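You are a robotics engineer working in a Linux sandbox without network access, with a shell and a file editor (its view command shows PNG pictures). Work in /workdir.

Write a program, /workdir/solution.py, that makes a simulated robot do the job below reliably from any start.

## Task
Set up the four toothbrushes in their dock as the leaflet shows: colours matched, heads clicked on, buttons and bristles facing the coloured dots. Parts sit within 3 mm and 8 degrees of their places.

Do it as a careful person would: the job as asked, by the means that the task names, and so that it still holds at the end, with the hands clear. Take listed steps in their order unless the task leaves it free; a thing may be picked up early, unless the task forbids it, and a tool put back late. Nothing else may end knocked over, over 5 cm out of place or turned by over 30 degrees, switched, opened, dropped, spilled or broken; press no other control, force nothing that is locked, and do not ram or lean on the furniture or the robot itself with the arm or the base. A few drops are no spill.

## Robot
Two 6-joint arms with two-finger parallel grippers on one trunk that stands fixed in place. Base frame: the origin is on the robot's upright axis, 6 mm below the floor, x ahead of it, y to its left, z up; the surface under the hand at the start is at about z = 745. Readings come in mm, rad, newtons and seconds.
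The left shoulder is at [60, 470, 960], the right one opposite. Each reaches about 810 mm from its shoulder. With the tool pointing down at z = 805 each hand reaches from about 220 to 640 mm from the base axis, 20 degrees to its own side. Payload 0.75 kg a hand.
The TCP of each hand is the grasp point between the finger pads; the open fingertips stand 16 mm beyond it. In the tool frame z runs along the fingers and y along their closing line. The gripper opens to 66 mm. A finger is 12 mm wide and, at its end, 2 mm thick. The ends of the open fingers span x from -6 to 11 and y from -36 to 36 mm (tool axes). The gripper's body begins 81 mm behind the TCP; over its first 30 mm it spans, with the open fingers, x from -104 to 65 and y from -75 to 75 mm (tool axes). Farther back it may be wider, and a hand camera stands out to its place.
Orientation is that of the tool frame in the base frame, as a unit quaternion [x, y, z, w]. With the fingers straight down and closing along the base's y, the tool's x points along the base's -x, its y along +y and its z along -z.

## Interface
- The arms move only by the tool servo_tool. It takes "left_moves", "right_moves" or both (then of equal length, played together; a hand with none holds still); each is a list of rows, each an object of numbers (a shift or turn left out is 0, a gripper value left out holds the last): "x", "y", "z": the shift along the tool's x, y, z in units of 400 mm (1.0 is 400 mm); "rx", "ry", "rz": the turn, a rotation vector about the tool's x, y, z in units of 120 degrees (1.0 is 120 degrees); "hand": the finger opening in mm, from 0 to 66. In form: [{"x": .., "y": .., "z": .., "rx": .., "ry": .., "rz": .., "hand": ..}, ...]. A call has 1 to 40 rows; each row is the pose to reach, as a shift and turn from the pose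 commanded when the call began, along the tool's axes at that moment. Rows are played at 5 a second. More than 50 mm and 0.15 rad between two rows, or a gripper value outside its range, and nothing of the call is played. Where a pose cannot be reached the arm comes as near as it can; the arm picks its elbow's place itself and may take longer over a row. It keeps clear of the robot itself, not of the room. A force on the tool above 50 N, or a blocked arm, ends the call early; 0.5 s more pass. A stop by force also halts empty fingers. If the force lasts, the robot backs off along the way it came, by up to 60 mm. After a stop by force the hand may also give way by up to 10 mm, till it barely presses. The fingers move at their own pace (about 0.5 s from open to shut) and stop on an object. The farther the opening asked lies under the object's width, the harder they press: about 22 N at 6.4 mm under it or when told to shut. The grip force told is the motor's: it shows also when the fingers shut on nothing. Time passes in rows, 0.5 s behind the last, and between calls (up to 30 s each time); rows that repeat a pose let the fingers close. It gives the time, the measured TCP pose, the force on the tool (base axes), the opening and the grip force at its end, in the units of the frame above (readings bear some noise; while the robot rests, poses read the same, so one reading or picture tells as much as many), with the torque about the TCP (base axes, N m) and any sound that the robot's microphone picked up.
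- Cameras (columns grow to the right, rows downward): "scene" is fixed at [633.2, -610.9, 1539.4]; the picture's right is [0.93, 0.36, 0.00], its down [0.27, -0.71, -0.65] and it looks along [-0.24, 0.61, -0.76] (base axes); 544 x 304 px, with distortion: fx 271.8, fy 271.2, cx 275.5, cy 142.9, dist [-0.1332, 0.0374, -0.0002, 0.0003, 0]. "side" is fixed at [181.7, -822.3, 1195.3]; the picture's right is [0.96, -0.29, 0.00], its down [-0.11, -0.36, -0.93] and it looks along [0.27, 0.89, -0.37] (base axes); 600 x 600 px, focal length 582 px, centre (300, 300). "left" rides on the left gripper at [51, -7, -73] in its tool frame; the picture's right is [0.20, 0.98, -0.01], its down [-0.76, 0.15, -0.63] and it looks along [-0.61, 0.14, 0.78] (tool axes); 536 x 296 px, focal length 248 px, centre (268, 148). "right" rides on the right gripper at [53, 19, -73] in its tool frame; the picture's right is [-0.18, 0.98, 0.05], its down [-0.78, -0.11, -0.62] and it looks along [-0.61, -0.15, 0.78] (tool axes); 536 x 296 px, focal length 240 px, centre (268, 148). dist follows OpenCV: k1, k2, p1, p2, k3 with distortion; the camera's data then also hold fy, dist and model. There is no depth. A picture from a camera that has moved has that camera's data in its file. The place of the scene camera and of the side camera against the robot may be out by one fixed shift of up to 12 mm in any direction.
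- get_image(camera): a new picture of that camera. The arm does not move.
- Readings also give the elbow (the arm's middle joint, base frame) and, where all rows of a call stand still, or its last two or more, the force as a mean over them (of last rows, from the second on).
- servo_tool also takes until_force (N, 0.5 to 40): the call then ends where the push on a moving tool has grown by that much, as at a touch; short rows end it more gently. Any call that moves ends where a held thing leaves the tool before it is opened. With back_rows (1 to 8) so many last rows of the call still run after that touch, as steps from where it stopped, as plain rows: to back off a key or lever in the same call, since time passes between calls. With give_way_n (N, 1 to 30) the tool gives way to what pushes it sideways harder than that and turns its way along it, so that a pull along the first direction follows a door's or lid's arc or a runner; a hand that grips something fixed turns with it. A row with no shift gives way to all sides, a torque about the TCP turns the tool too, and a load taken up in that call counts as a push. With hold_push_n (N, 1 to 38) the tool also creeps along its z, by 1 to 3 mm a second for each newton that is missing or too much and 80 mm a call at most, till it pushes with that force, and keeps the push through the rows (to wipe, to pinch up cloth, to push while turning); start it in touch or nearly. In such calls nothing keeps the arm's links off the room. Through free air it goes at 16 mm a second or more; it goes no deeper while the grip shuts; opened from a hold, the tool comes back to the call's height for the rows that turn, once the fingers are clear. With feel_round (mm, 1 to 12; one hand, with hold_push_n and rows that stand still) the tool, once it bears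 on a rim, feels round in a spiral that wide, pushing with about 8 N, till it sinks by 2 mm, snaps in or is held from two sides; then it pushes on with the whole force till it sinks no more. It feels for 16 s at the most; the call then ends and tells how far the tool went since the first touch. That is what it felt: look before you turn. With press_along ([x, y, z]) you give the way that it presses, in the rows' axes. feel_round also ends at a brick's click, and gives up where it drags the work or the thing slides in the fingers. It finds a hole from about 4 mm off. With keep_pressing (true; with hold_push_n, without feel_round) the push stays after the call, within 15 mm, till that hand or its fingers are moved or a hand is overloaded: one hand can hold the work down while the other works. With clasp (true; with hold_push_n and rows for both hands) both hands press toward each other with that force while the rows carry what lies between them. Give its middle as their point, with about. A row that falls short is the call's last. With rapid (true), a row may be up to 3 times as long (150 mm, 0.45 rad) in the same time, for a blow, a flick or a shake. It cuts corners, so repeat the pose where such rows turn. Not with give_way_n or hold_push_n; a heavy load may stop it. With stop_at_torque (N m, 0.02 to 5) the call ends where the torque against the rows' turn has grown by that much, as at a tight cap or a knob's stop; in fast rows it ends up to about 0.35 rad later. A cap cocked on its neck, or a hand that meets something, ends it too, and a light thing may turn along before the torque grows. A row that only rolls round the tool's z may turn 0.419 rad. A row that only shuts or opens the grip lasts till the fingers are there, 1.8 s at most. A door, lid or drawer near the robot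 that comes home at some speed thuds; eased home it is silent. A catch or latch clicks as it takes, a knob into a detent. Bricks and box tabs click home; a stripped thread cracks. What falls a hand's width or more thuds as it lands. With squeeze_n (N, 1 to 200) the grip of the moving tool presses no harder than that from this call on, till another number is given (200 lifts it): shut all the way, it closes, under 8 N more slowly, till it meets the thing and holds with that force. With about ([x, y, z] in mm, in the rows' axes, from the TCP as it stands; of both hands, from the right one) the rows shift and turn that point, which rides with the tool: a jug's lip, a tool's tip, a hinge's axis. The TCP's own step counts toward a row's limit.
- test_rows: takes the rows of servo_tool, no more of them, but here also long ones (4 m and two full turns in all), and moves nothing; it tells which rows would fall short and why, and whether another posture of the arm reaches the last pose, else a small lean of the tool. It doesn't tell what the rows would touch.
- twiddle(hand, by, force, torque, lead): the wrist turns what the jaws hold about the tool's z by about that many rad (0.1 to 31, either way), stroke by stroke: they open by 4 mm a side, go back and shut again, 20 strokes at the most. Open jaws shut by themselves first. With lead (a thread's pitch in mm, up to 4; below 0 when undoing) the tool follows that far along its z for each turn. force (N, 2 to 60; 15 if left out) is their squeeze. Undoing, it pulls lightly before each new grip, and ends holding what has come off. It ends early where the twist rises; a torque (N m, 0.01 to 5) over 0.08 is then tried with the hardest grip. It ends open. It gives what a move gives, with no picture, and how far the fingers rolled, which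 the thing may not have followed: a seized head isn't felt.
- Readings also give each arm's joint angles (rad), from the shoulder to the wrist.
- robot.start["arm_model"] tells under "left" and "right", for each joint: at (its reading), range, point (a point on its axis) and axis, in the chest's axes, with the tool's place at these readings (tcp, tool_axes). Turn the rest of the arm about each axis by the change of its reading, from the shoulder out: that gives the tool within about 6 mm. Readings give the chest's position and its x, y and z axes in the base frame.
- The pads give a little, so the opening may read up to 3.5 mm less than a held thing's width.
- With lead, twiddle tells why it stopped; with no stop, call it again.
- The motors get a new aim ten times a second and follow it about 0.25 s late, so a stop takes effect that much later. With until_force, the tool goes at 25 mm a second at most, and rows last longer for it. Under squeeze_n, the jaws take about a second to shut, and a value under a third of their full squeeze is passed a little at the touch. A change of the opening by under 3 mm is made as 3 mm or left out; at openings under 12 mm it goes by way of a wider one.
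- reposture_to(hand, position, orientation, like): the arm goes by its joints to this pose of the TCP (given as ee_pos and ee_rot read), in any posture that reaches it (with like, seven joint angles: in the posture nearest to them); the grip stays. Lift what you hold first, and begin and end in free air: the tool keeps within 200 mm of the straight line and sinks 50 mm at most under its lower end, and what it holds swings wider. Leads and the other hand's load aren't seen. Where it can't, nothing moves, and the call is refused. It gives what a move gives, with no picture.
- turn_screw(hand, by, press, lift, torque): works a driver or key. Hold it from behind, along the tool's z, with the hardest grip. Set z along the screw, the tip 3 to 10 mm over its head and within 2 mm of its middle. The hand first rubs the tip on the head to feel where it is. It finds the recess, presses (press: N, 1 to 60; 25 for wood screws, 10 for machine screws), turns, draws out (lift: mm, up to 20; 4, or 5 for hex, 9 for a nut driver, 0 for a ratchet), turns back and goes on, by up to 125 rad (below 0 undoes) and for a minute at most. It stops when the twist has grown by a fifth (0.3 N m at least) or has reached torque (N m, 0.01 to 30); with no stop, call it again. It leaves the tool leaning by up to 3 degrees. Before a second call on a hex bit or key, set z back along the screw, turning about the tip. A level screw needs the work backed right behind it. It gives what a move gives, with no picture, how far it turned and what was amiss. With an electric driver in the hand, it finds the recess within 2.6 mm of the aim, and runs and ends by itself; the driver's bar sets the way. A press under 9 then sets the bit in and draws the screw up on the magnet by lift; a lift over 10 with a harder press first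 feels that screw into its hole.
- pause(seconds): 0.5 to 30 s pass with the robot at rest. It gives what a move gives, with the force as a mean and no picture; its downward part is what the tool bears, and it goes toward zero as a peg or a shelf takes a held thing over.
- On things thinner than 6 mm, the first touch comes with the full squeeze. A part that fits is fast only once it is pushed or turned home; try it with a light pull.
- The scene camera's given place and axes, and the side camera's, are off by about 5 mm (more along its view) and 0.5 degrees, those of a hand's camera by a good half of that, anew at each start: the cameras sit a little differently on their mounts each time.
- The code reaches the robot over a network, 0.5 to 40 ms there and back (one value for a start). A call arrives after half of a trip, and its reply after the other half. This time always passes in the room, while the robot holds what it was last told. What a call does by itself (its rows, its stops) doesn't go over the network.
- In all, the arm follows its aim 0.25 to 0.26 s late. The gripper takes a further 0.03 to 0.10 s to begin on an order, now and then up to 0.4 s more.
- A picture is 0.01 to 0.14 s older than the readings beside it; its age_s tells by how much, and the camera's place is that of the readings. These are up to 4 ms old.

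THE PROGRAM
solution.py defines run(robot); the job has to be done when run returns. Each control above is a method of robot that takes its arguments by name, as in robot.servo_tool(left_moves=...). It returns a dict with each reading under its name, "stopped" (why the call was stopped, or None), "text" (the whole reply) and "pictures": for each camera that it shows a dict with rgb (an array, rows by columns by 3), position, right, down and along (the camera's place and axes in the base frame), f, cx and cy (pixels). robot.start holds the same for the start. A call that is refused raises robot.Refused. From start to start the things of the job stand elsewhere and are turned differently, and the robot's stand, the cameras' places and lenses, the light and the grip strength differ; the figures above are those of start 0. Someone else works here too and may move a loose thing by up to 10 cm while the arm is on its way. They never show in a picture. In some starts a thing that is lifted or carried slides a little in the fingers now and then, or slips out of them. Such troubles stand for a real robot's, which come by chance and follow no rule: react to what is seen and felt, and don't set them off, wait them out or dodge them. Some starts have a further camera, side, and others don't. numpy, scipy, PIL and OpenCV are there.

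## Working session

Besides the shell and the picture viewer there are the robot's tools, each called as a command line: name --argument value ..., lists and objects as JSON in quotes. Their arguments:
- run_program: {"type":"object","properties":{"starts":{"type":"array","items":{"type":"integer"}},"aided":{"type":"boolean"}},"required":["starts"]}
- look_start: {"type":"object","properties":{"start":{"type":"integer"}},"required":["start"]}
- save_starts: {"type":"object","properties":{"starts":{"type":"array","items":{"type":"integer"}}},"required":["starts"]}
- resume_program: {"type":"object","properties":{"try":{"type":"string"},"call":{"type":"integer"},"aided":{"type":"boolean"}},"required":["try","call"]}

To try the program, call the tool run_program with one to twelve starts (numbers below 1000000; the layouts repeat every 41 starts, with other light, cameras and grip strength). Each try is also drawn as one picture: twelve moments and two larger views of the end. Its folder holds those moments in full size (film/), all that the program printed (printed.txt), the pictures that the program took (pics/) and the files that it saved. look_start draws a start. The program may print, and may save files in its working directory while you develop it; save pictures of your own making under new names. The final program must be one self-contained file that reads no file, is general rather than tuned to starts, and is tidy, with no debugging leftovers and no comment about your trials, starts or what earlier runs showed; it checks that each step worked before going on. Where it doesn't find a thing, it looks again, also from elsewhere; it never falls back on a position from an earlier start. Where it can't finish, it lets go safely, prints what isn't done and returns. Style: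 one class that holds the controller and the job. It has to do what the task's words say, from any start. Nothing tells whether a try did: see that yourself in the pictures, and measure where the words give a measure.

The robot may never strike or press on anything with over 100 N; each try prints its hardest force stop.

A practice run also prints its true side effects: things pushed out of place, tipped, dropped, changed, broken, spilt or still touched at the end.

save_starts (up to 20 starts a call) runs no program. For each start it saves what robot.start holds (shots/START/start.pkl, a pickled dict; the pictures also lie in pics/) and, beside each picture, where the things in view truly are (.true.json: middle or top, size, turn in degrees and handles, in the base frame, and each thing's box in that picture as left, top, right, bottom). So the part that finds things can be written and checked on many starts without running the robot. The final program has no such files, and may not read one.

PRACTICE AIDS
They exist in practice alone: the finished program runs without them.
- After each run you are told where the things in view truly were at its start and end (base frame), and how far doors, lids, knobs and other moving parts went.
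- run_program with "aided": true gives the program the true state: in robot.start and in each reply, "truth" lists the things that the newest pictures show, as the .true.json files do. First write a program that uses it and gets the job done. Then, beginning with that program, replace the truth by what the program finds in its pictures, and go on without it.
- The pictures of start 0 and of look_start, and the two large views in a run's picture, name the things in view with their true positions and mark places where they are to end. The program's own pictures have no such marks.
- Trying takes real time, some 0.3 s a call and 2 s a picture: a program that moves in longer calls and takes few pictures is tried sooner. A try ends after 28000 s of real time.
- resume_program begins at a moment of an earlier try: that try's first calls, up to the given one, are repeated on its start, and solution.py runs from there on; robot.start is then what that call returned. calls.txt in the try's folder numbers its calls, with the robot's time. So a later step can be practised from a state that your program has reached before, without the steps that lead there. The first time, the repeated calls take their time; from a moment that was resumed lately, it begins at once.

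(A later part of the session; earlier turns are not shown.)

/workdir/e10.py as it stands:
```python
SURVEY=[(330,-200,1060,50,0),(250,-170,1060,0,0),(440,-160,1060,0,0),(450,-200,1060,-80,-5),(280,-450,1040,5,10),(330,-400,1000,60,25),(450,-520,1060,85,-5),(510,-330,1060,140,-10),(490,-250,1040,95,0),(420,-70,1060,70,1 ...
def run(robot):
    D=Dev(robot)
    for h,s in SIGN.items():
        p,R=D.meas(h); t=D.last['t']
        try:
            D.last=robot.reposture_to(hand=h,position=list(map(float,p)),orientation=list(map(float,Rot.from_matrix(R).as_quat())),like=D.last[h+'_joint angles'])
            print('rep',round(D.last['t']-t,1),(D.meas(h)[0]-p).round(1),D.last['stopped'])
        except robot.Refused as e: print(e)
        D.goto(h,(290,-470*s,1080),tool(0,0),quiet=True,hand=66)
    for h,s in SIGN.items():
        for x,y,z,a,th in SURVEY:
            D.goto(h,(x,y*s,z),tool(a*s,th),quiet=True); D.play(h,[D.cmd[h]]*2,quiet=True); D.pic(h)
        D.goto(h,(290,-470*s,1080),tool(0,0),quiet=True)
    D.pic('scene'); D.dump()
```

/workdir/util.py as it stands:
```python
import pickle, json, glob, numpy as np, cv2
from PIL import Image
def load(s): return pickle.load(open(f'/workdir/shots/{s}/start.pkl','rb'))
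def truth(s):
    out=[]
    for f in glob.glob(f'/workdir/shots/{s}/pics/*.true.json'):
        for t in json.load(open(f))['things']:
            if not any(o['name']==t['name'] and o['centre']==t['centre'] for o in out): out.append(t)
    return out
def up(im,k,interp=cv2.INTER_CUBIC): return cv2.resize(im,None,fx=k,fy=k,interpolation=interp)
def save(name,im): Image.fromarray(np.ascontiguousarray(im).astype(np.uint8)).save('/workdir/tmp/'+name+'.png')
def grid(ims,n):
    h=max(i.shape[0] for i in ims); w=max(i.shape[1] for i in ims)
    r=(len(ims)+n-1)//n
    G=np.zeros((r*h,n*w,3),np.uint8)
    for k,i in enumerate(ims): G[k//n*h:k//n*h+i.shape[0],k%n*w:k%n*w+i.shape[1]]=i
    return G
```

run_program --starts '[1,2,3,5,7,9,12,17,21,26,30,38]' --aided true

```text
start 1: the program ran to its end; ended at 90 s after 67 calls; force stops 0; side effects: none; picture: runs/016_start1/film.png
truly, at the start (base frame, mm): toothbrush dock middle [470.0, 208.0, 756.0], turned -164.0 degrees; pink toothbrush handle middle [429.0, 320.0, 814.0], turned -78.0 degrees; pink marker ring middle [449.0, 126.0, 746.0], turned 50.0 degrees; blue toothbrush handle middle [286.0, 216.0, 814.0], turned -104.0 degrees; blue marker ring middle [276.0, -159.0, 746.0], turned 32.0 degrees; green toothbrush handle middle [541.0, 335.0, 814.0], turned -104.0 degrees; green marker ring middle [430.0, 75.0, 746.0], turned 179.0 degrees; purple toothbrush handle middle [529.0, 392.0, 814.0], turned -83.0 degrees; purple marker ring middle [549.0, -115.0, 746.0], turned 134.0 degrees; brush head middle [428.0, -25.0, 785.0], turned -124.0 degrees; brush head middle [411.0, -70.0, 785.0], turned -105.0 degrees; brush head middle [382.0, -91.0, 785.0], turned -98.0 degrees;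 brush head middle [378.0, -142.0, 785.0], turned -103.0 degrees; brush head holder middle [405.0, -85.0, 754.0], turned -107.0 degrees
truly, at the end (base frame, mm): toothbrush dock middle [470.0, 208.0, 756.0], turned -164.0 degrees; pink toothbrush handle middle [429.0, 320.0, 814.0], turned -78.0 degrees; pink marker ring middle [449.0, 126.0, 746.0], turned 50.0 degrees; blue toothbrush handle middle [286.0, 216.0, 814.0], turned -104.0 degrees; blue marker ring middle [276.0, -159.0, 746.0], turned 32.0 degrees; green toothbrush handle middle [541.0, 335.0, 814.0], turned -104.0 degrees; green marker ring middle [430.0, 75.0, 746.0], turned 179.0 degrees; purple toothbrush handle middle [529.0, 392.0, 814.0], turned -83.0 degrees; purple marker ring middle [549.0, -115.0, 746.0], turned 134.0 degrees; brush head middle [428.0, -25.0, 785.0], turned -124.0 degrees; brush head middle [411.0, -70.0, 785.0], turned -105.0 degrees; brush head middle [382.0, -91.0, 785.0], turned -98.0 degrees; brush head middle [378.0, -142.0, 785.0], turned -103.0 degrees
rep 0.8 [ 0.   0.1 -1.1] None
rep 0.8 [ 0.4  0.6 -2.7] None

start 2: the program ran to its end; ended at 88 s after 67 calls; force stops 0; side effects: none; picture: runs/016_start2/film.png
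truly, at the start (base frame, mm): toothbrush dock middle [377.0, 134.0, 756.0], turned -105.0 degrees; pink toothbrush handle middle [498.0, 287.0, 816.0], turned -56.0 degrees; pink marker ring middle [284.0, -44.0, 746.0], turned -43.0 degrees; blue toothbrush handle middle [378.0, 456.0, 816.0], turned -121.0 degrees; blue marker ring middle [367.0, -368.0, 746.0], turned 156.0 degrees; green toothbrush handle middle [297.0, 553.0, 816.0], turned -81.0 degrees; green marker ring middle [404.0, -256.0, 746.0], turned 46.0 degrees; purple toothbrush handle middle [232.0, 331.0, 816.0], turned -80.0 degrees; purple marker ring middle [533.0, -214.0, 746.0], turned 81.0 degrees; brush head middle [418.0, -63.0, 785.0], turned -25.0 degrees; brush head middle [444.0, -88.0, 785.0], turned -27.0 degrees; brush head middle [441.0, -132.0, 785.0], turned -70.0 degrees; brush head middle [498.0, -163.0, 785.0], turned -47.0 degrees; brush head holder middle [447.0, -111.0, 754.0], turned -57.0 degrees; leaflet middle [706.0, 16.0, 873.0], turned -92.0 degrees
truly, at the end (base frame, mm): toothbrush dock middle [377.0, 134.0, 756.0], turned -105.0 degrees; pink toothbrush handle middle [498.0, 287.0, 816.0], turned -56.0 degrees; pink marker ring middle [284.0, -44.0, 746.0], turned -43.0 degrees; blue toothbrush handle middle [378.0, 456.0, 816.0], turned -121.0 degrees; blue marker ring middle [367.0, -368.0, 746.0], turned 156.0 degrees; green toothbrush handle middle [297.0, 553.0, 816.0], turned -81.0 degrees; green marker ring middle [404.0, -256.0, 746.0], turned 46.0 degrees; purple toothbrush handle middle [232.0, 331.0, 816.0], turned -80.0 degrees; purple marker ring middle [533.0, -214.0, 746.0], turned 81.0 degrees; brush head middle [418.0, -63.0, 785.0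], turned -25.0 degrees; brush head middle [444.0, -88.0, 785.0], turned -27.0 degrees; brush head middle [441.0, -132.0, 785.0], turned -70.0 degrees; brush head middle [498.0, -163.0, 785.0], turned -47.0 degrees
rep 0.8 [ 0.   0.2 -1. ] None
rep 0.7 [-0.1  0.1 -1.6] None

start 3: the program ran to its end; ended at 89 s after 67 calls; force stops 0; side effects: none; picture: runs/016_start3/film.png
truly, at the start (base frame, mm): toothbrush dock middle [468.0, 106.0, 751.0], turned 8.0 degrees; pink toothbrush handle middle [288.0, 405.0, 814.0], turned -62.0 degrees; pink marker ring middle [280.0, -242.0, 740.0], turned 71.0 degrees; blue toothbrush handle middle [398.0, 503.0, 814.0], turned -125.0 degrees; blue marker ring middle [535.0, -254.0, 740.0], turned -162.0 degrees; green toothbrush handle middle [369.0, 277.0, 814.0], turned -50.0 degrees; green marker ring middle [320.0, -230.0, 740.0], turned -112.0 degrees; purple toothbrush handle middle [509.0, 287.0, 814.0], turned -72.0 degrees; purple marker ring middle [315.0, -80.0, 740.0], turned 4.0 degrees; brush head middle [444.0, -11.0, 782.0], turned -84.0 degrees; brush head middle [447.0, -92.0, 782.0], turned -69.0 degrees; brush head middle [449.0, -123.0, 782.0], turned -80.0 degrees; brush head middle [454.0, -184.0, 782.0], turned -78.0 degrees; brush head holder middle [455.0, -105.0, 748.0], turned -80.0 degrees
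truly, at the end (base frame, mm): toothbrush dock middle [468.0, 106.0, 751.0], turned 8.0 degrees; pink toothbrush handle middle [288.0, 405.0, 814.0], turned -62.0 degrees; pink marker ring middle [280.0, -242.0, 740.0], turned 71.0 degrees; blue toothbrush handle middle [398.0, 503.0, 814.0], turned -125.0 degrees; blue marker ring middle [535.0, -254.0, 740.0], turned -162.0 degrees; green toothbrush handle middle [369.0, 277.0, 814.0], turned -50.0 degrees; green marker ring middle [320.0, -230.0, 740.0], turned -112.0 degrees; purple toothbrush handle middle [509.0, 287.0, 814.0], turned -72.0 degrees; purple marker ring middle [315.0, -80.0, 740.0], turned 4.0 degrees; brush head middle [444.0, -11.0, 782.0], turned -84.0 degrees; brush head middle [447.0, -92.0, 782.0], turned -69.0 degrees; brush head middle [449.0, -123.0, 782.0], turned -80.0 degrees; brush head middle [454.0, -184.0, 782.0], turned -78.0 degrees
rep 0.8 [-0.3 -0.2 -2.1] None
rep 0.7 [ 0.4  0.2 -1.5] None

start 5: the program ran to its end; ended at 88 s after 67 calls; force stops 0; side effects: none; picture: runs/016_start5/film.png
truly, at the start (base frame, mm): toothbrush dock middle [573.0, 43.0, 748.0], turned 176.0 degrees; pink toothbrush handle middle [349.0, 327.0, 805.0], turned -44.0 degrees; pink marker ring middle [295.0, -170.0, 738.0], turned 164.0 degrees; blue toothbrush handle middle [439.0, 179.0, 805.0], turned -139.0 degrees; blue marker ring middle [478.0, -146.0, 738.0], turned -179.0 degrees; green toothbrush handle middle [354.0, 163.0, 805.0], turned -87.0 degrees; green marker ring middle [318.0, -348.0, 738.0], turned 173.0 degrees; purple toothbrush handle middle [278.0, 179.0, 805.0], turned -68.0 degrees; purple marker ring middle [320.0, -43.0, 738.0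], turned -162.0 degrees; brush head middle [405.0, -224.0, 777.0], turned -84.0 degrees; brush head middle [434.0, -266.0, 777.0], turned -56.0 degrees; brush head middle [430.0, -337.0, 777.0], turned -72.0 degrees; brush head middle [472.0, -362.0, 777.0], turned -45.0 degrees; brush head holder middle [436.0, -313.0, 747.0], turned -67.0 degrees
truly, at the end (base frame, mm): toothbrush dock middle [573.0, 43.0, 748.0], turned 176.0 degrees; pink toothbrush handle middle [349.0, 327.0, 805.0], turned -44.0 degrees; pink marker ring middle [295.0, -170.0, 738.0], turned 164.0 degrees; blue toothbrush handle middle [439.0, 179.0, 805.0], turned -139.0 degrees; blue marker ring middle [478.0, -146.0, 738.0], turned -179.0 degrees; green toothbrush handle middle [354.0, 163.0, 805.0], turned -87.0 degrees; green marker ring middle [318.0, -348.0, 738.0], turned 173.0 degrees; purple toothbrush handle middle [278.0, 179.0, 805.0], turned -68.0 degrees; purple marker ring middle [320.0, -43.0, 738.0], turned -162.0 degrees; brush head middle [405.0, -224.0, 777.0], turned -84.0 degrees; brush head middle [434.0, -266.0, 777.0], turned -56.0 degrees; brush head middle [430.0, -337.0, 777.0], turned -72.0 degrees; brush head middle [472.0, -362.0, 777.0], turned -45.0 degrees; brush head holder middle [436.0, -313.0, 747.0], turned -67.0 degrees
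rep 0.8 [ 0.3 -0.4 -3.3] None
rep 0.7 [ 0.2  0.2 -0.7] None

start 7: the program ran to its end; ended at 91 s after 67 calls; force stops 0; side effects: none; picture: runs/016_start7/film.png
truly, at the start (base frame, mm): toothbrush dock middle [426.0, 53.0, 762.0], turned -25.0 degrees; pink toothbrush handle middle [314.0, 379.0, 825.0], turned -80.0 degrees; pink marker ring middle [592.0, -76.0, 751.0], turned -177.0 degrees; blue toothbrush handle middle [502.0, 404.0, 825.0], turned 171.0 degrees; blue marker ring middle [333.0, -246.0, 751.0], turned -114.0 degrees; green toothbrush handle middle [503.0, 243.0, 825.0], turned -57.0 degrees; green marker ring middle [313.0, -393.0, 751.0], turned 143.0 degrees; purple toothbrush handle middle [642.0, 230.0, 825.0], turned -142.0 degrees; purple marker ring middle [258.0, -200.0, 751.0], turned 66.0 degrees; brush head middle [432.0, -97.0, 792.0], turned -101.0 degrees; brush head middle [436.0, -127.0, 792.0], turned -114.0 degrees; brush head middle [428.0, -180.0, 792.0], turned -103.0 degrees; brush head middle [415.0, -245.0, 792.0], turned -126.0 degrees; brush head holder middle [435.0, -175.0, 758.0], turned -96.0 degrees
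truly, at the end (base frame, mm): toothbrush dock middle [426.0, 53.0, 762.0], turned -25.0 degrees; pink toothbrush handle middle [314.0, 379.0, 825.0], turned -80.0 degrees; pink marker ring middle [592.0, -76.0, 751.0], turned -177.0 degrees; blue toothbrush handle middle [502.0, 404.0, 825.0], turned 171.0 degrees; blue marker ring middle [333.0, -246.0, 751.0], turned -114.0 degrees; green toothbrush handle middle [503.0, 243.0, 825.0], turned -57.0 degrees; green marker ring middle [313.0, -393.0, 751.0], turned 143.0 degrees; purple toothbrush handle middle [642.0, 230.0, 825.0], turned -142.0 degrees; purple marker ring middle [258.0, -200.0, 751.0], turned 66.0 degrees; brush head middle [432.0, -97.0, 792.0], turned -101.0 degrees; brush head middle [436.0, -127.0, 792.0], turned -114.0 degrees; brush head middle [428.0, -180.0, 792.0], turned -103.0 degrees; brush head middle [415.0, -245.0, 792.0], turned -126.0 degrees
rep 0.8 [-0.6 -0.2 -1.2] None
rep 0.8 [ 0.1  0.5 -1.1] None

start 9: the program ran to its end; ended at 88 s after 67 calls; force stops 0; side effects: none; picture: runs/016_start9/film.png
truly, at the start (base frame, mm): toothbrush dock middle [532.0, -37.0, 752.0], turned 13.0 degrees; pink toothbrush handle middle [398.0, 148.0, 817.0], turned -24.0 degrees; pink marker ring middle [315.0, -201.0, 741.0], turned 115.0 degrees; blue toothbrush handle middle [468.0, 319.0, 817.0], turned -125.0 degrees; blue marker ring middle [432.0, -291.0, 741.0], turned -113.0 degrees; green toothbrush handle middle [324.0, 120.0, 817.0], turned -86.0 degrees; green marker ring middle [477.0, -403.0, 741.0], turned -82.0 degrees; purple toothbrush handle middle [601.0, 319.0, 817.0], turned -123.0 degrees; purple marker ring middle [386.0,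 -271.0, 741.0], turned -154.0 degrees; brush head middle [574.0, -194.0, 783.0], turned -108.0 degrees; brush head middle [552.0, -252.0, 783.0], turned -87.0 degrees; brush head middle [572.0, -286.0, 783.0], turned -97.0 degrees; brush head middle [546.0, -342.0, 783.0], turned -111.0 degrees; brush head holder middle [564.0, -256.0, 749.0], turned -97.0 degrees; leaflet middle [813.0, -226.0, 868.0], turned -87.0 degrees
truly, at the end (base frame, mm): toothbrush dock middle [532.0, -37.0, 752.0], turned 13.0 degrees; pink toothbrush handle middle [398.0, 148.0, 817.0], turned -24.0 degrees; pink marker ring middle [315.0, -201.0, 741.0], turned 115.0 degrees; blue toothbrush handle middle [468.0, 319.0, 817.0], turned -125.0 degrees; blue marker ring middle [432.0, -291.0, 741.0], turned -113.0 degrees; green toothbrush handle middle [324.0, 120.0, 817.0], turned -86.0 degrees; green marker ring middle [477.0, -403.0, 741.0], turned -82.0 degrees; purple toothbrush handle middle [601.0, 319.0, 817.0], turned -123.0 degrees; purple marker ring middle [386.0, -271.0, 741.0], turned -154.0 degrees; brush head middle [574.0, -194.0, 783.0], turned -108.0 degrees; brush head middle [552.0, -252.0, 783.0], turned -87.0 degrees; brush head middle [572.0, -286.0, 783.0], turned -97.0 degrees; brush head middle [546.0, -342.0, 783.0], turned -111.0 degrees
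rep 0.8 [ 0.  -0.3 -2.1] None
rep 0.7 [ 0.1 -0.1 -1.6] None

start 12: the program ran to its end; ended at 88 s after 67 calls; force stops 0; side effects: none; picture: runs/016_start12/film.png
truly, at the start (base frame, mm): toothbrush dock middle [481.0, 64.0, 762.0], turned 53.0 degrees; pink toothbrush handle middle [595.0, 288.0, 829.0], turned -86.0 degrees; pink marker ring middle [564.0, -399.0, 751.0], turned -121.0 degrees; blue toothbrush handle middle [469.0, 210.0, 829.0], turned -175.0 degrees; blue marker ring middle [647.0, -249.0, 751.0], turned 57.0 degrees; green toothbrush handle middle [405.0, 307.0, 829.0], turned -68.0 degrees; green marker ring middle [328.0, -143.0, 751.0], turned -76.0 degrees; purple toothbrush handle middle [408.0, 380.0, 829.0], turned -126.0 degrees; purple marker ring middle [339.0, -250.0, 751.0], turned -105.0 degrees; brush head middle [399.0, -189.0, 794.0], turned -53.0 degrees; brush head middle [432.0, -215.0, 794.0], turned -61.0 degrees; brush head middle [442.0, -284.0, 794.0], turned -75.0 degrees; brush head middle [483.0, -316.0, 794.0], turned -89.0 degrees; brush head holder middle [447.0, -261.0, 758.0], turned -65.0 degrees; leaflet middle [778.0, -166.0, 881.0], turned -94.0 degrees
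truly, at the end (base frame, mm): toothbrush dock middle [481.0, 64.0, 762.0], turned 53.0 degrees; pink toothbrush handle middle [595.0, 288.0, 829.0], turned -86.0 degrees; pink marker ring middle [564.0, -399.0, 751.0], turned -121.0 degrees; blue toothbrush handle middle [469.0, 210.0, 829.0], turned -175.0 degrees; blue marker ring middle [647.0, -249.0, 751.0], turned 57.0 degrees; green toothbrush handle middle [405.0, 307.0, 829.0], turned -68.0 degrees; green marker ring middle [328.0, -143.0, 751.0], turned -76.0 degrees; purple toothbrush handle middle [408.0, 380.0, 829.0], turned -126.0 degrees; purple marker ring middle [339.0, -250.0, 751.0], turned -105.0 degrees; brush head middle [399.0, -189.0, 794.0], turned -53.0 degrees; brush head middle [432.0, -215.0, 794.0], turned -61.0 degrees; brush head middle [442.0, -284.0, 794.0], turned -75.0 degrees; brush head middle [483.0, -316.0, 794.0], turned -89.0 degrees; brush head holder middle [447.0, -261.0, 758.0], turned -65.0 degrees
rep 0.8 [ 0.3 -0.2 -1. ] None
rep 0.7 [-0.1  0.  -2.1] None

start 17: the program ran to its end; ended at 90 s after 67 calls; force stops 0; side effects: none; picture: runs/016_start17/film.png
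truly, at the start (base frame, mm): toothbrush dock middle [503.0, -6.0, 758.0], turned -44.0 degrees; pink toothbrush handle middle [602.0, 191.0, 817.0], turned -40.0 degrees; pink marker ring middle [311.0, -131.0, 748.0], turned 151.0 degrees; blue toothbrush handle middle [474.0, 467.0, 817.0], turned -130.0 degrees; blue marker ring middle [385.0, -198.0, 748.0], turned 17.0 degrees; green toothbrush handle middle [361.0, 324.0, 817.0], turned -57.0 degrees; green marker ring middle [438.0, -168.0, 748.0], turned -130.0 degrees; purple toothbrush handle middle [452.0, 398.0, 817.0], turned -94.0 degrees; purple marker ring middle [320.0, -71.0, 748.0], turned 46.0 degrees; brush head middle [533.0, -177.0, 787.0], turned -96.0 degrees; brush head middle [552.0, -225.0, 787.0], turned -78.0 degrees; brush head middle [582.0, -265.0, 787.0], turned -71.0 degrees; brush head middle [591.0, -313.0, 787.0], turned -50.0 degrees; brush head holder middle [563.0, -260.0, 756.0], turned -66.0 degrees
truly, at the end (base frame, mm): toothbrush dock middle [503.0, -6.0, 758.0], turned -44.0 degrees; pink toothbrush handle middle [602.0, 191.0, 817.0], turned -40.0 degrees; pink marker ring middle [311.0, -131.0, 748.0], turned 151.0 degrees; blue toothbrush handle middle [474.0, 467.0, 817.0], turned -130.0 degrees; blue marker ring middle [385.0, -198.0, 748.0], turned 17.0 degrees; green toothbrush handle middle [361.0, 324.0, 817.0], turned -57.0 degrees; green marker ring middle [438.0, -168.0, 748.0], turned -130.0 degrees; purple toothbrush handle middle [452.0, 398.0, 817.0], turned -94.0 degrees; purple marker ring middle [320.0, -71.0, 748.0], turned 46.0 degrees; brush head middle [533.0, -177.0, 787.0], turned -96.0 degrees; brush head middle [552.0, -225.0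, 787.0], turned -78.0 degrees; brush head middle [582.0, -265.0, 787.0], turned -71.0 degrees; brush head middle [591.0, -313.0, 787.0], turned -50.0 degrees
rep 0.8 [ 0.  -0.3 -1.2] None
rep 0.8 [ 0.   0.3 -0.7] None

start 21: the program ran to its end; ended at 89 s after 67 calls; force stops 0; side effects: none; picture: runs/016_start21/film.png
truly, at the start (base frame, mm): toothbrush dock middle [487.0, 63.0, 754.0], turned -161.0 degrees; pink toothbrush handle middle [510.0, 235.0, 815.0], turned -89.0 degrees; pink marker ring middle [436.0, -110.0, 743.0], turned -53.0 degrees; blue toothbrush handle middle [711.0, 286.0, 815.0], turned -132.0 degrees; blue marker ring middle [473.0, 222.0, 743.0], turned -141.0 degrees; green toothbrush handle middle [683.0, 361.0, 815.0], turned -80.0 degrees; green marker ring middle [347.0, -120.0, 743.0], turned -50.0 degrees; purple toothbrush handle middle [511.0, 279.0, 815.0], turned -50.0 degrees; purple marker ring middle [444.0, -249.0, 743.0], turned 22.0 degrees; brush head middle [611.0, -147.0, 784.0], turned -93.0 degrees; brush head middle [643.0, -168.0, 784.0], turned -79.0 degrees; brush head middle [613.0, -249.0, 784.0], turned -107.0 degrees; brush head middle [626.0, -305.0, 784.0], turned -101.0 degrees; brush head holder middle [630.0, -207.0, 752.0], turned -88.0 degrees
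truly, at the end (base frame, mm): toothbrush dock middle [487.0, 63.0, 754.0], turned -161.0 degrees; pink toothbrush handle middle [510.0, 235.0, 815.0], turned -89.0 degrees; pink marker ring middle [436.0, -110.0, 743.0], turned -53.0 degrees; blue toothbrush handle middle [711.0, 286.0, 815.0], turned -132.0 degrees; blue marker ring middle [473.0, 222.0, 743.0], turned -141.0 degrees; green toothbrush handle middle [683.0, 361.0, 815.0], turned -80.0 degrees; green marker ring middle [347.0, -120.0, 743.0], turned -50.0 degrees; purple toothbrush handle middle [511.0, 279.0, 815.0], turned -50.0 degrees; purple marker ring middle [444.0, -249.0, 743.0], turned 22.0 degrees; brush head middle [611.0, -147.0, 784.0], turned -93.0 degrees; brush head middle [643.0, -168.0, 784.0], turned -79.0 degrees; brush head middle [613.0, -249.0, 784.0], turned -107.0 degrees; brush head middle [626.0, -305.0, 784.0], turned -101.0 degrees
rep 0.8 [ 0.2 -0.1 -1. ] None
rep 0.7 [ 0.1  0.1 -0.4] None

start 26: the program ran to its end; ended at 89 s after 67 calls; force stops 0; side effects: none; picture: runs/016_start26/film.png
truly, at the start (base frame, mm): toothbrush dock middle [412.0, 194.0, 758.0], turned -173.0 degrees; pink toothbrush handle middle [302.0, 397.0, 824.0], turned -30.0 degrees; pink marker ring middle [249.0, -303.0, 746.0], turned 123.0 degrees; blue toothbrush handle middle [447.0, 444.0, 824.0], turned -147.0 degrees; blue marker ring middle [535.0, -281.0, 746.0], turned -158.0 degrees; green toothbrush handle middle [353.0, 294.0, 824.0], turned -82.0 degrees; green marker ring middle [316.0, 19.0, 746.0], turned -127.0 degrees; purple toothbrush handle middle [370.0, 360.0, 824.0], turned -98.0 degrees; purple marker ring middle [492.0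, -262.0, 746.0], turned 134.0 degrees; brush head middle [416.0, -39.0, 790.0], turned -51.0 degrees; brush head middle [431.0, -68.0, 790.0], turned -47.0 degrees; brush head middle [468.0, -84.0, 790.0], turned -48.0 degrees; brush head middle [478.0, -140.0, 790.0], turned -40.0 degrees; brush head holder middle [456.0, -86.0, 754.0], turned -56.0 degrees; leaflet middle [752.0, -103.0, 880.0], turned -91.0 degrees
truly, at the end (base frame, mm): toothbrush dock middle [412.0, 194.0, 758.0], turned -173.0 degrees; pink toothbrush handle middle [302.0, 397.0, 824.0], turned -30.0 degrees; pink marker ring middle [249.0, -303.0, 746.0], turned 123.0 degrees; blue toothbrush handle middle [447.0, 444.0, 824.0], turned -147.0 degrees; blue marker ring middle [535.0, -281.0, 746.0], turned -158.0 degrees; green toothbrush handle middle [353.0, 294.0, 824.0], turned -82.0 degrees; green marker ring middle [316.0, 19.0, 746.0], turned -127.0 degrees; purple toothbrush handle middle [370.0, 360.0, 824.0], turned -98.0 degrees; purple marker ring middle [492.0, -262.0, 746.0], turned 134.0 degrees; brush head middle [416.0, -39.0, 790.0], turned -51.0 degrees; brush head middle [431.0, -68.0, 790.0], turned -47.0 degrees; brush head middle [468.0, -84.0, 790.0], turned -48.0 degrees; brush head middle [478.0, -140.0, 790.0], turned -40.0 degrees
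rep 0.8 [ 0.3 -0.1 -0.3] None
rep 0.7 [ 0.4 -0.3 -2.6] None

start 30: the program ran to its end; ended at 91 s after 67 calls; force stops 0; side effects: none; picture: runs/016_start30/film.png
truly, at the start (base frame, mm): toothbrush dock middle [439.0, 55.0, 750.0], turned -118.0 degrees; pink toothbrush handle middle [507.0, 243.0, 812.0], turned -50.0 degrees; pink marker ring middle [394.0, -144.0, 739.0], turned -125.0 degrees; blue toothbrush handle middle [379.0, 250.0, 812.0], turned -93.0 degrees; blue marker ring middle [397.0, -221.0, 739.0], turned -140.0 degrees; green toothbrush handle middle [276.0, 257.0, 812.0], turned -38.0 degrees; green marker ring middle [458.0, -152.0, 739.0], turned 28.0 degrees; purple toothbrush handle middle [518.0, 428.0, 812.0], turned -109.0 degrees; purple marker ring middle [566.0, -133.0, 739.0], turned -152.0 degrees; brush head middle [444.0, -255.0, 780.0], turned -84.0 degrees; brush head middle [460.0, -298.0, 780.0], turned -85.0 degrees; brush head middle [496.0, -355.0, 780.0], turned -65.0 degrees; brush head middle [497.0, -404.0, 780.0], turned -90.0 degrees; brush head holder middle [483.0, -342.0, 747.0], turned -70.0 degrees; leaflet middle [747.0, -177.0, 862.0], turned -79.0 degrees
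truly, at the end (base frame, mm): toothbrush dock middle [439.0, 55.0, 750.0], turned -118.0 degrees; pink toothbrush handle middle [507.0, 243.0, 812.0], turned -50.0 degrees; pink marker ring middle [394.0, -144.0, 739.0], turned -125.0 degrees; blue toothbrush handle middle [379.0, 250.0, 812.0], turned -93.0 degrees; blue marker ring middle [397.0, -221.0, 739.0], turned -140.0 degrees; green toothbrush handle middle [276.0, 257.0, 812.0], turned -38.0 degrees; green marker ring middle [458.0, -152.0, 739.0], turned 28.0 degrees; purple toothbrush handle middle [518.0, 428.0, 812.0], turned -109.0 degrees; purple marker ring middle [566.0, -133.0, 739.0], turned -152.0 degrees; brush head middle [444.0, -255.0, 780.0], turned -84.0 degrees; brush head middle [460.0, -298.0, 780.0], turned -85.0 degrees; brush head middle [496.0, -355.0, 780.0], turned -65.0 degrees; brush head middle [497.0, -404.0, 780.0], turned -90.0 degrees; brush head holder middle [483.0, -342.0, 747.0], turned -70.0 degrees
rep 0.8 [ 0.3 -0.2 -2.2] None
rep 0.8 [ 0.1  0.1 -1.8] None

start 38: the program ran to its end; ended at 89 s after 67 calls; force stops 0; side effects: none; picture: runs/016_start38/film.png
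truly, at the start (base frame, mm): toothbrush dock middle [371.0, 145.0, 753.0], turned 87.0 degrees; pink toothbrush handle middle [454.0, 224.0, 813.0], turned -103.0 degrees; pink marker ring middle [492.0, -104.0, 742.0], turned -148.0 degrees; blue toothbrush handle middle [491.0, 187.0, 813.0], turned -98.0 degrees; blue marker ring middle [393.0, -238.0, 742.0], turned -81.0 degrees; green toothbrush handle middle [584.0, 347.0, 813.0], turned -37.0 degrees; green marker ring middle [378.0, -135.0, 742.0], turned -111.0 degrees; purple toothbrush handle middle [282.0, 257.0, 813.0], turned -102.0 degrees; purple marker ring middle [437.0, -105.0, 742.0], turned 149.0 degrees; brush head middle [571.0, -164.0, 782.0], turned -104.0 degrees; brush head middle [533.0, -197.0, 782.0], turned -130.0 degrees; brush head middle [513.0, -266.0, 782.0], turned -111.0 degrees; brush head middle [482.0, -301.0, 782.0], turned -121.0 degrees; brush head holder middle [530.0, -231.0, 750.0], turned -116.0 degrees
truly, at the end (base frame, mm): toothbrush dock middle [371.0, 145.0, 753.0], turned 87.0 degrees; pink toothbrush handle middle [454.0, 224.0, 813.0], turned -103.0 degrees; pink marker ring middle [492.0, -104.0, 742.0], turned -148.0 degrees; blue toothbrush handle middle [491.0, 187.0, 813.0], turned -98.0 degrees; blue marker ring middle [393.0, -238.0, 742.0], turned -81.0 degrees; green toothbrush handle middle [584.0, 347.0, 813.0], turned -37.0 degrees; green marker ring middle [378.0, -135.0, 742.0], turned -111.0 degrees; purple toothbrush handle middle [282.0, 257.0, 813.0], turned -102.0 degrees; purple marker ring middle [437.0, -105.0, 742.0], turned 149.0 degrees; brush head middle [571.0, -164.0, 782.0], turned -104.0 degrees; brush head middle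 [533.0, -197.0, 782.0], turned -130.0 degrees; brush head middle [513.0, -266.0, 782.0], turned -111.0 degrees; brush head middle [482.0, -301.0, 782.0], turned -121.0 degrees
rep 0.8 [ 0.   0.2 -0.7] None
rep 0.7 [ 0.2  0.  -0.8] None
```

```bash
cd /workdir
python3 - <<'E'
from util import *
L=pickle.load(open('runs/016_start21/log.pkl','rb'))
P=[l[2]['pictures'][l[1]]['rgb'][::-1,::-1] for l in L if l[0]=='pic' and l[1]!='scene']
save('g1',up(grid(P,4),.75,cv2.INTER_AREA))
G=[]
for s in (1,2,3,5,7,9,12,17,21,26,30,38):
    L=pickle.load(open(f'runs/016_start{s}/log.pkl','rb'))
    P=[l[2]['pictures'][l[1]]['rgb'][::-1,::-1] for l in L if l[0]=='pic' and l[1]!='scene']
    G.append(P[0] if len(G)%2 else P[11])
save('g2',grid(G,3))
E
```

```text
(no output)
```

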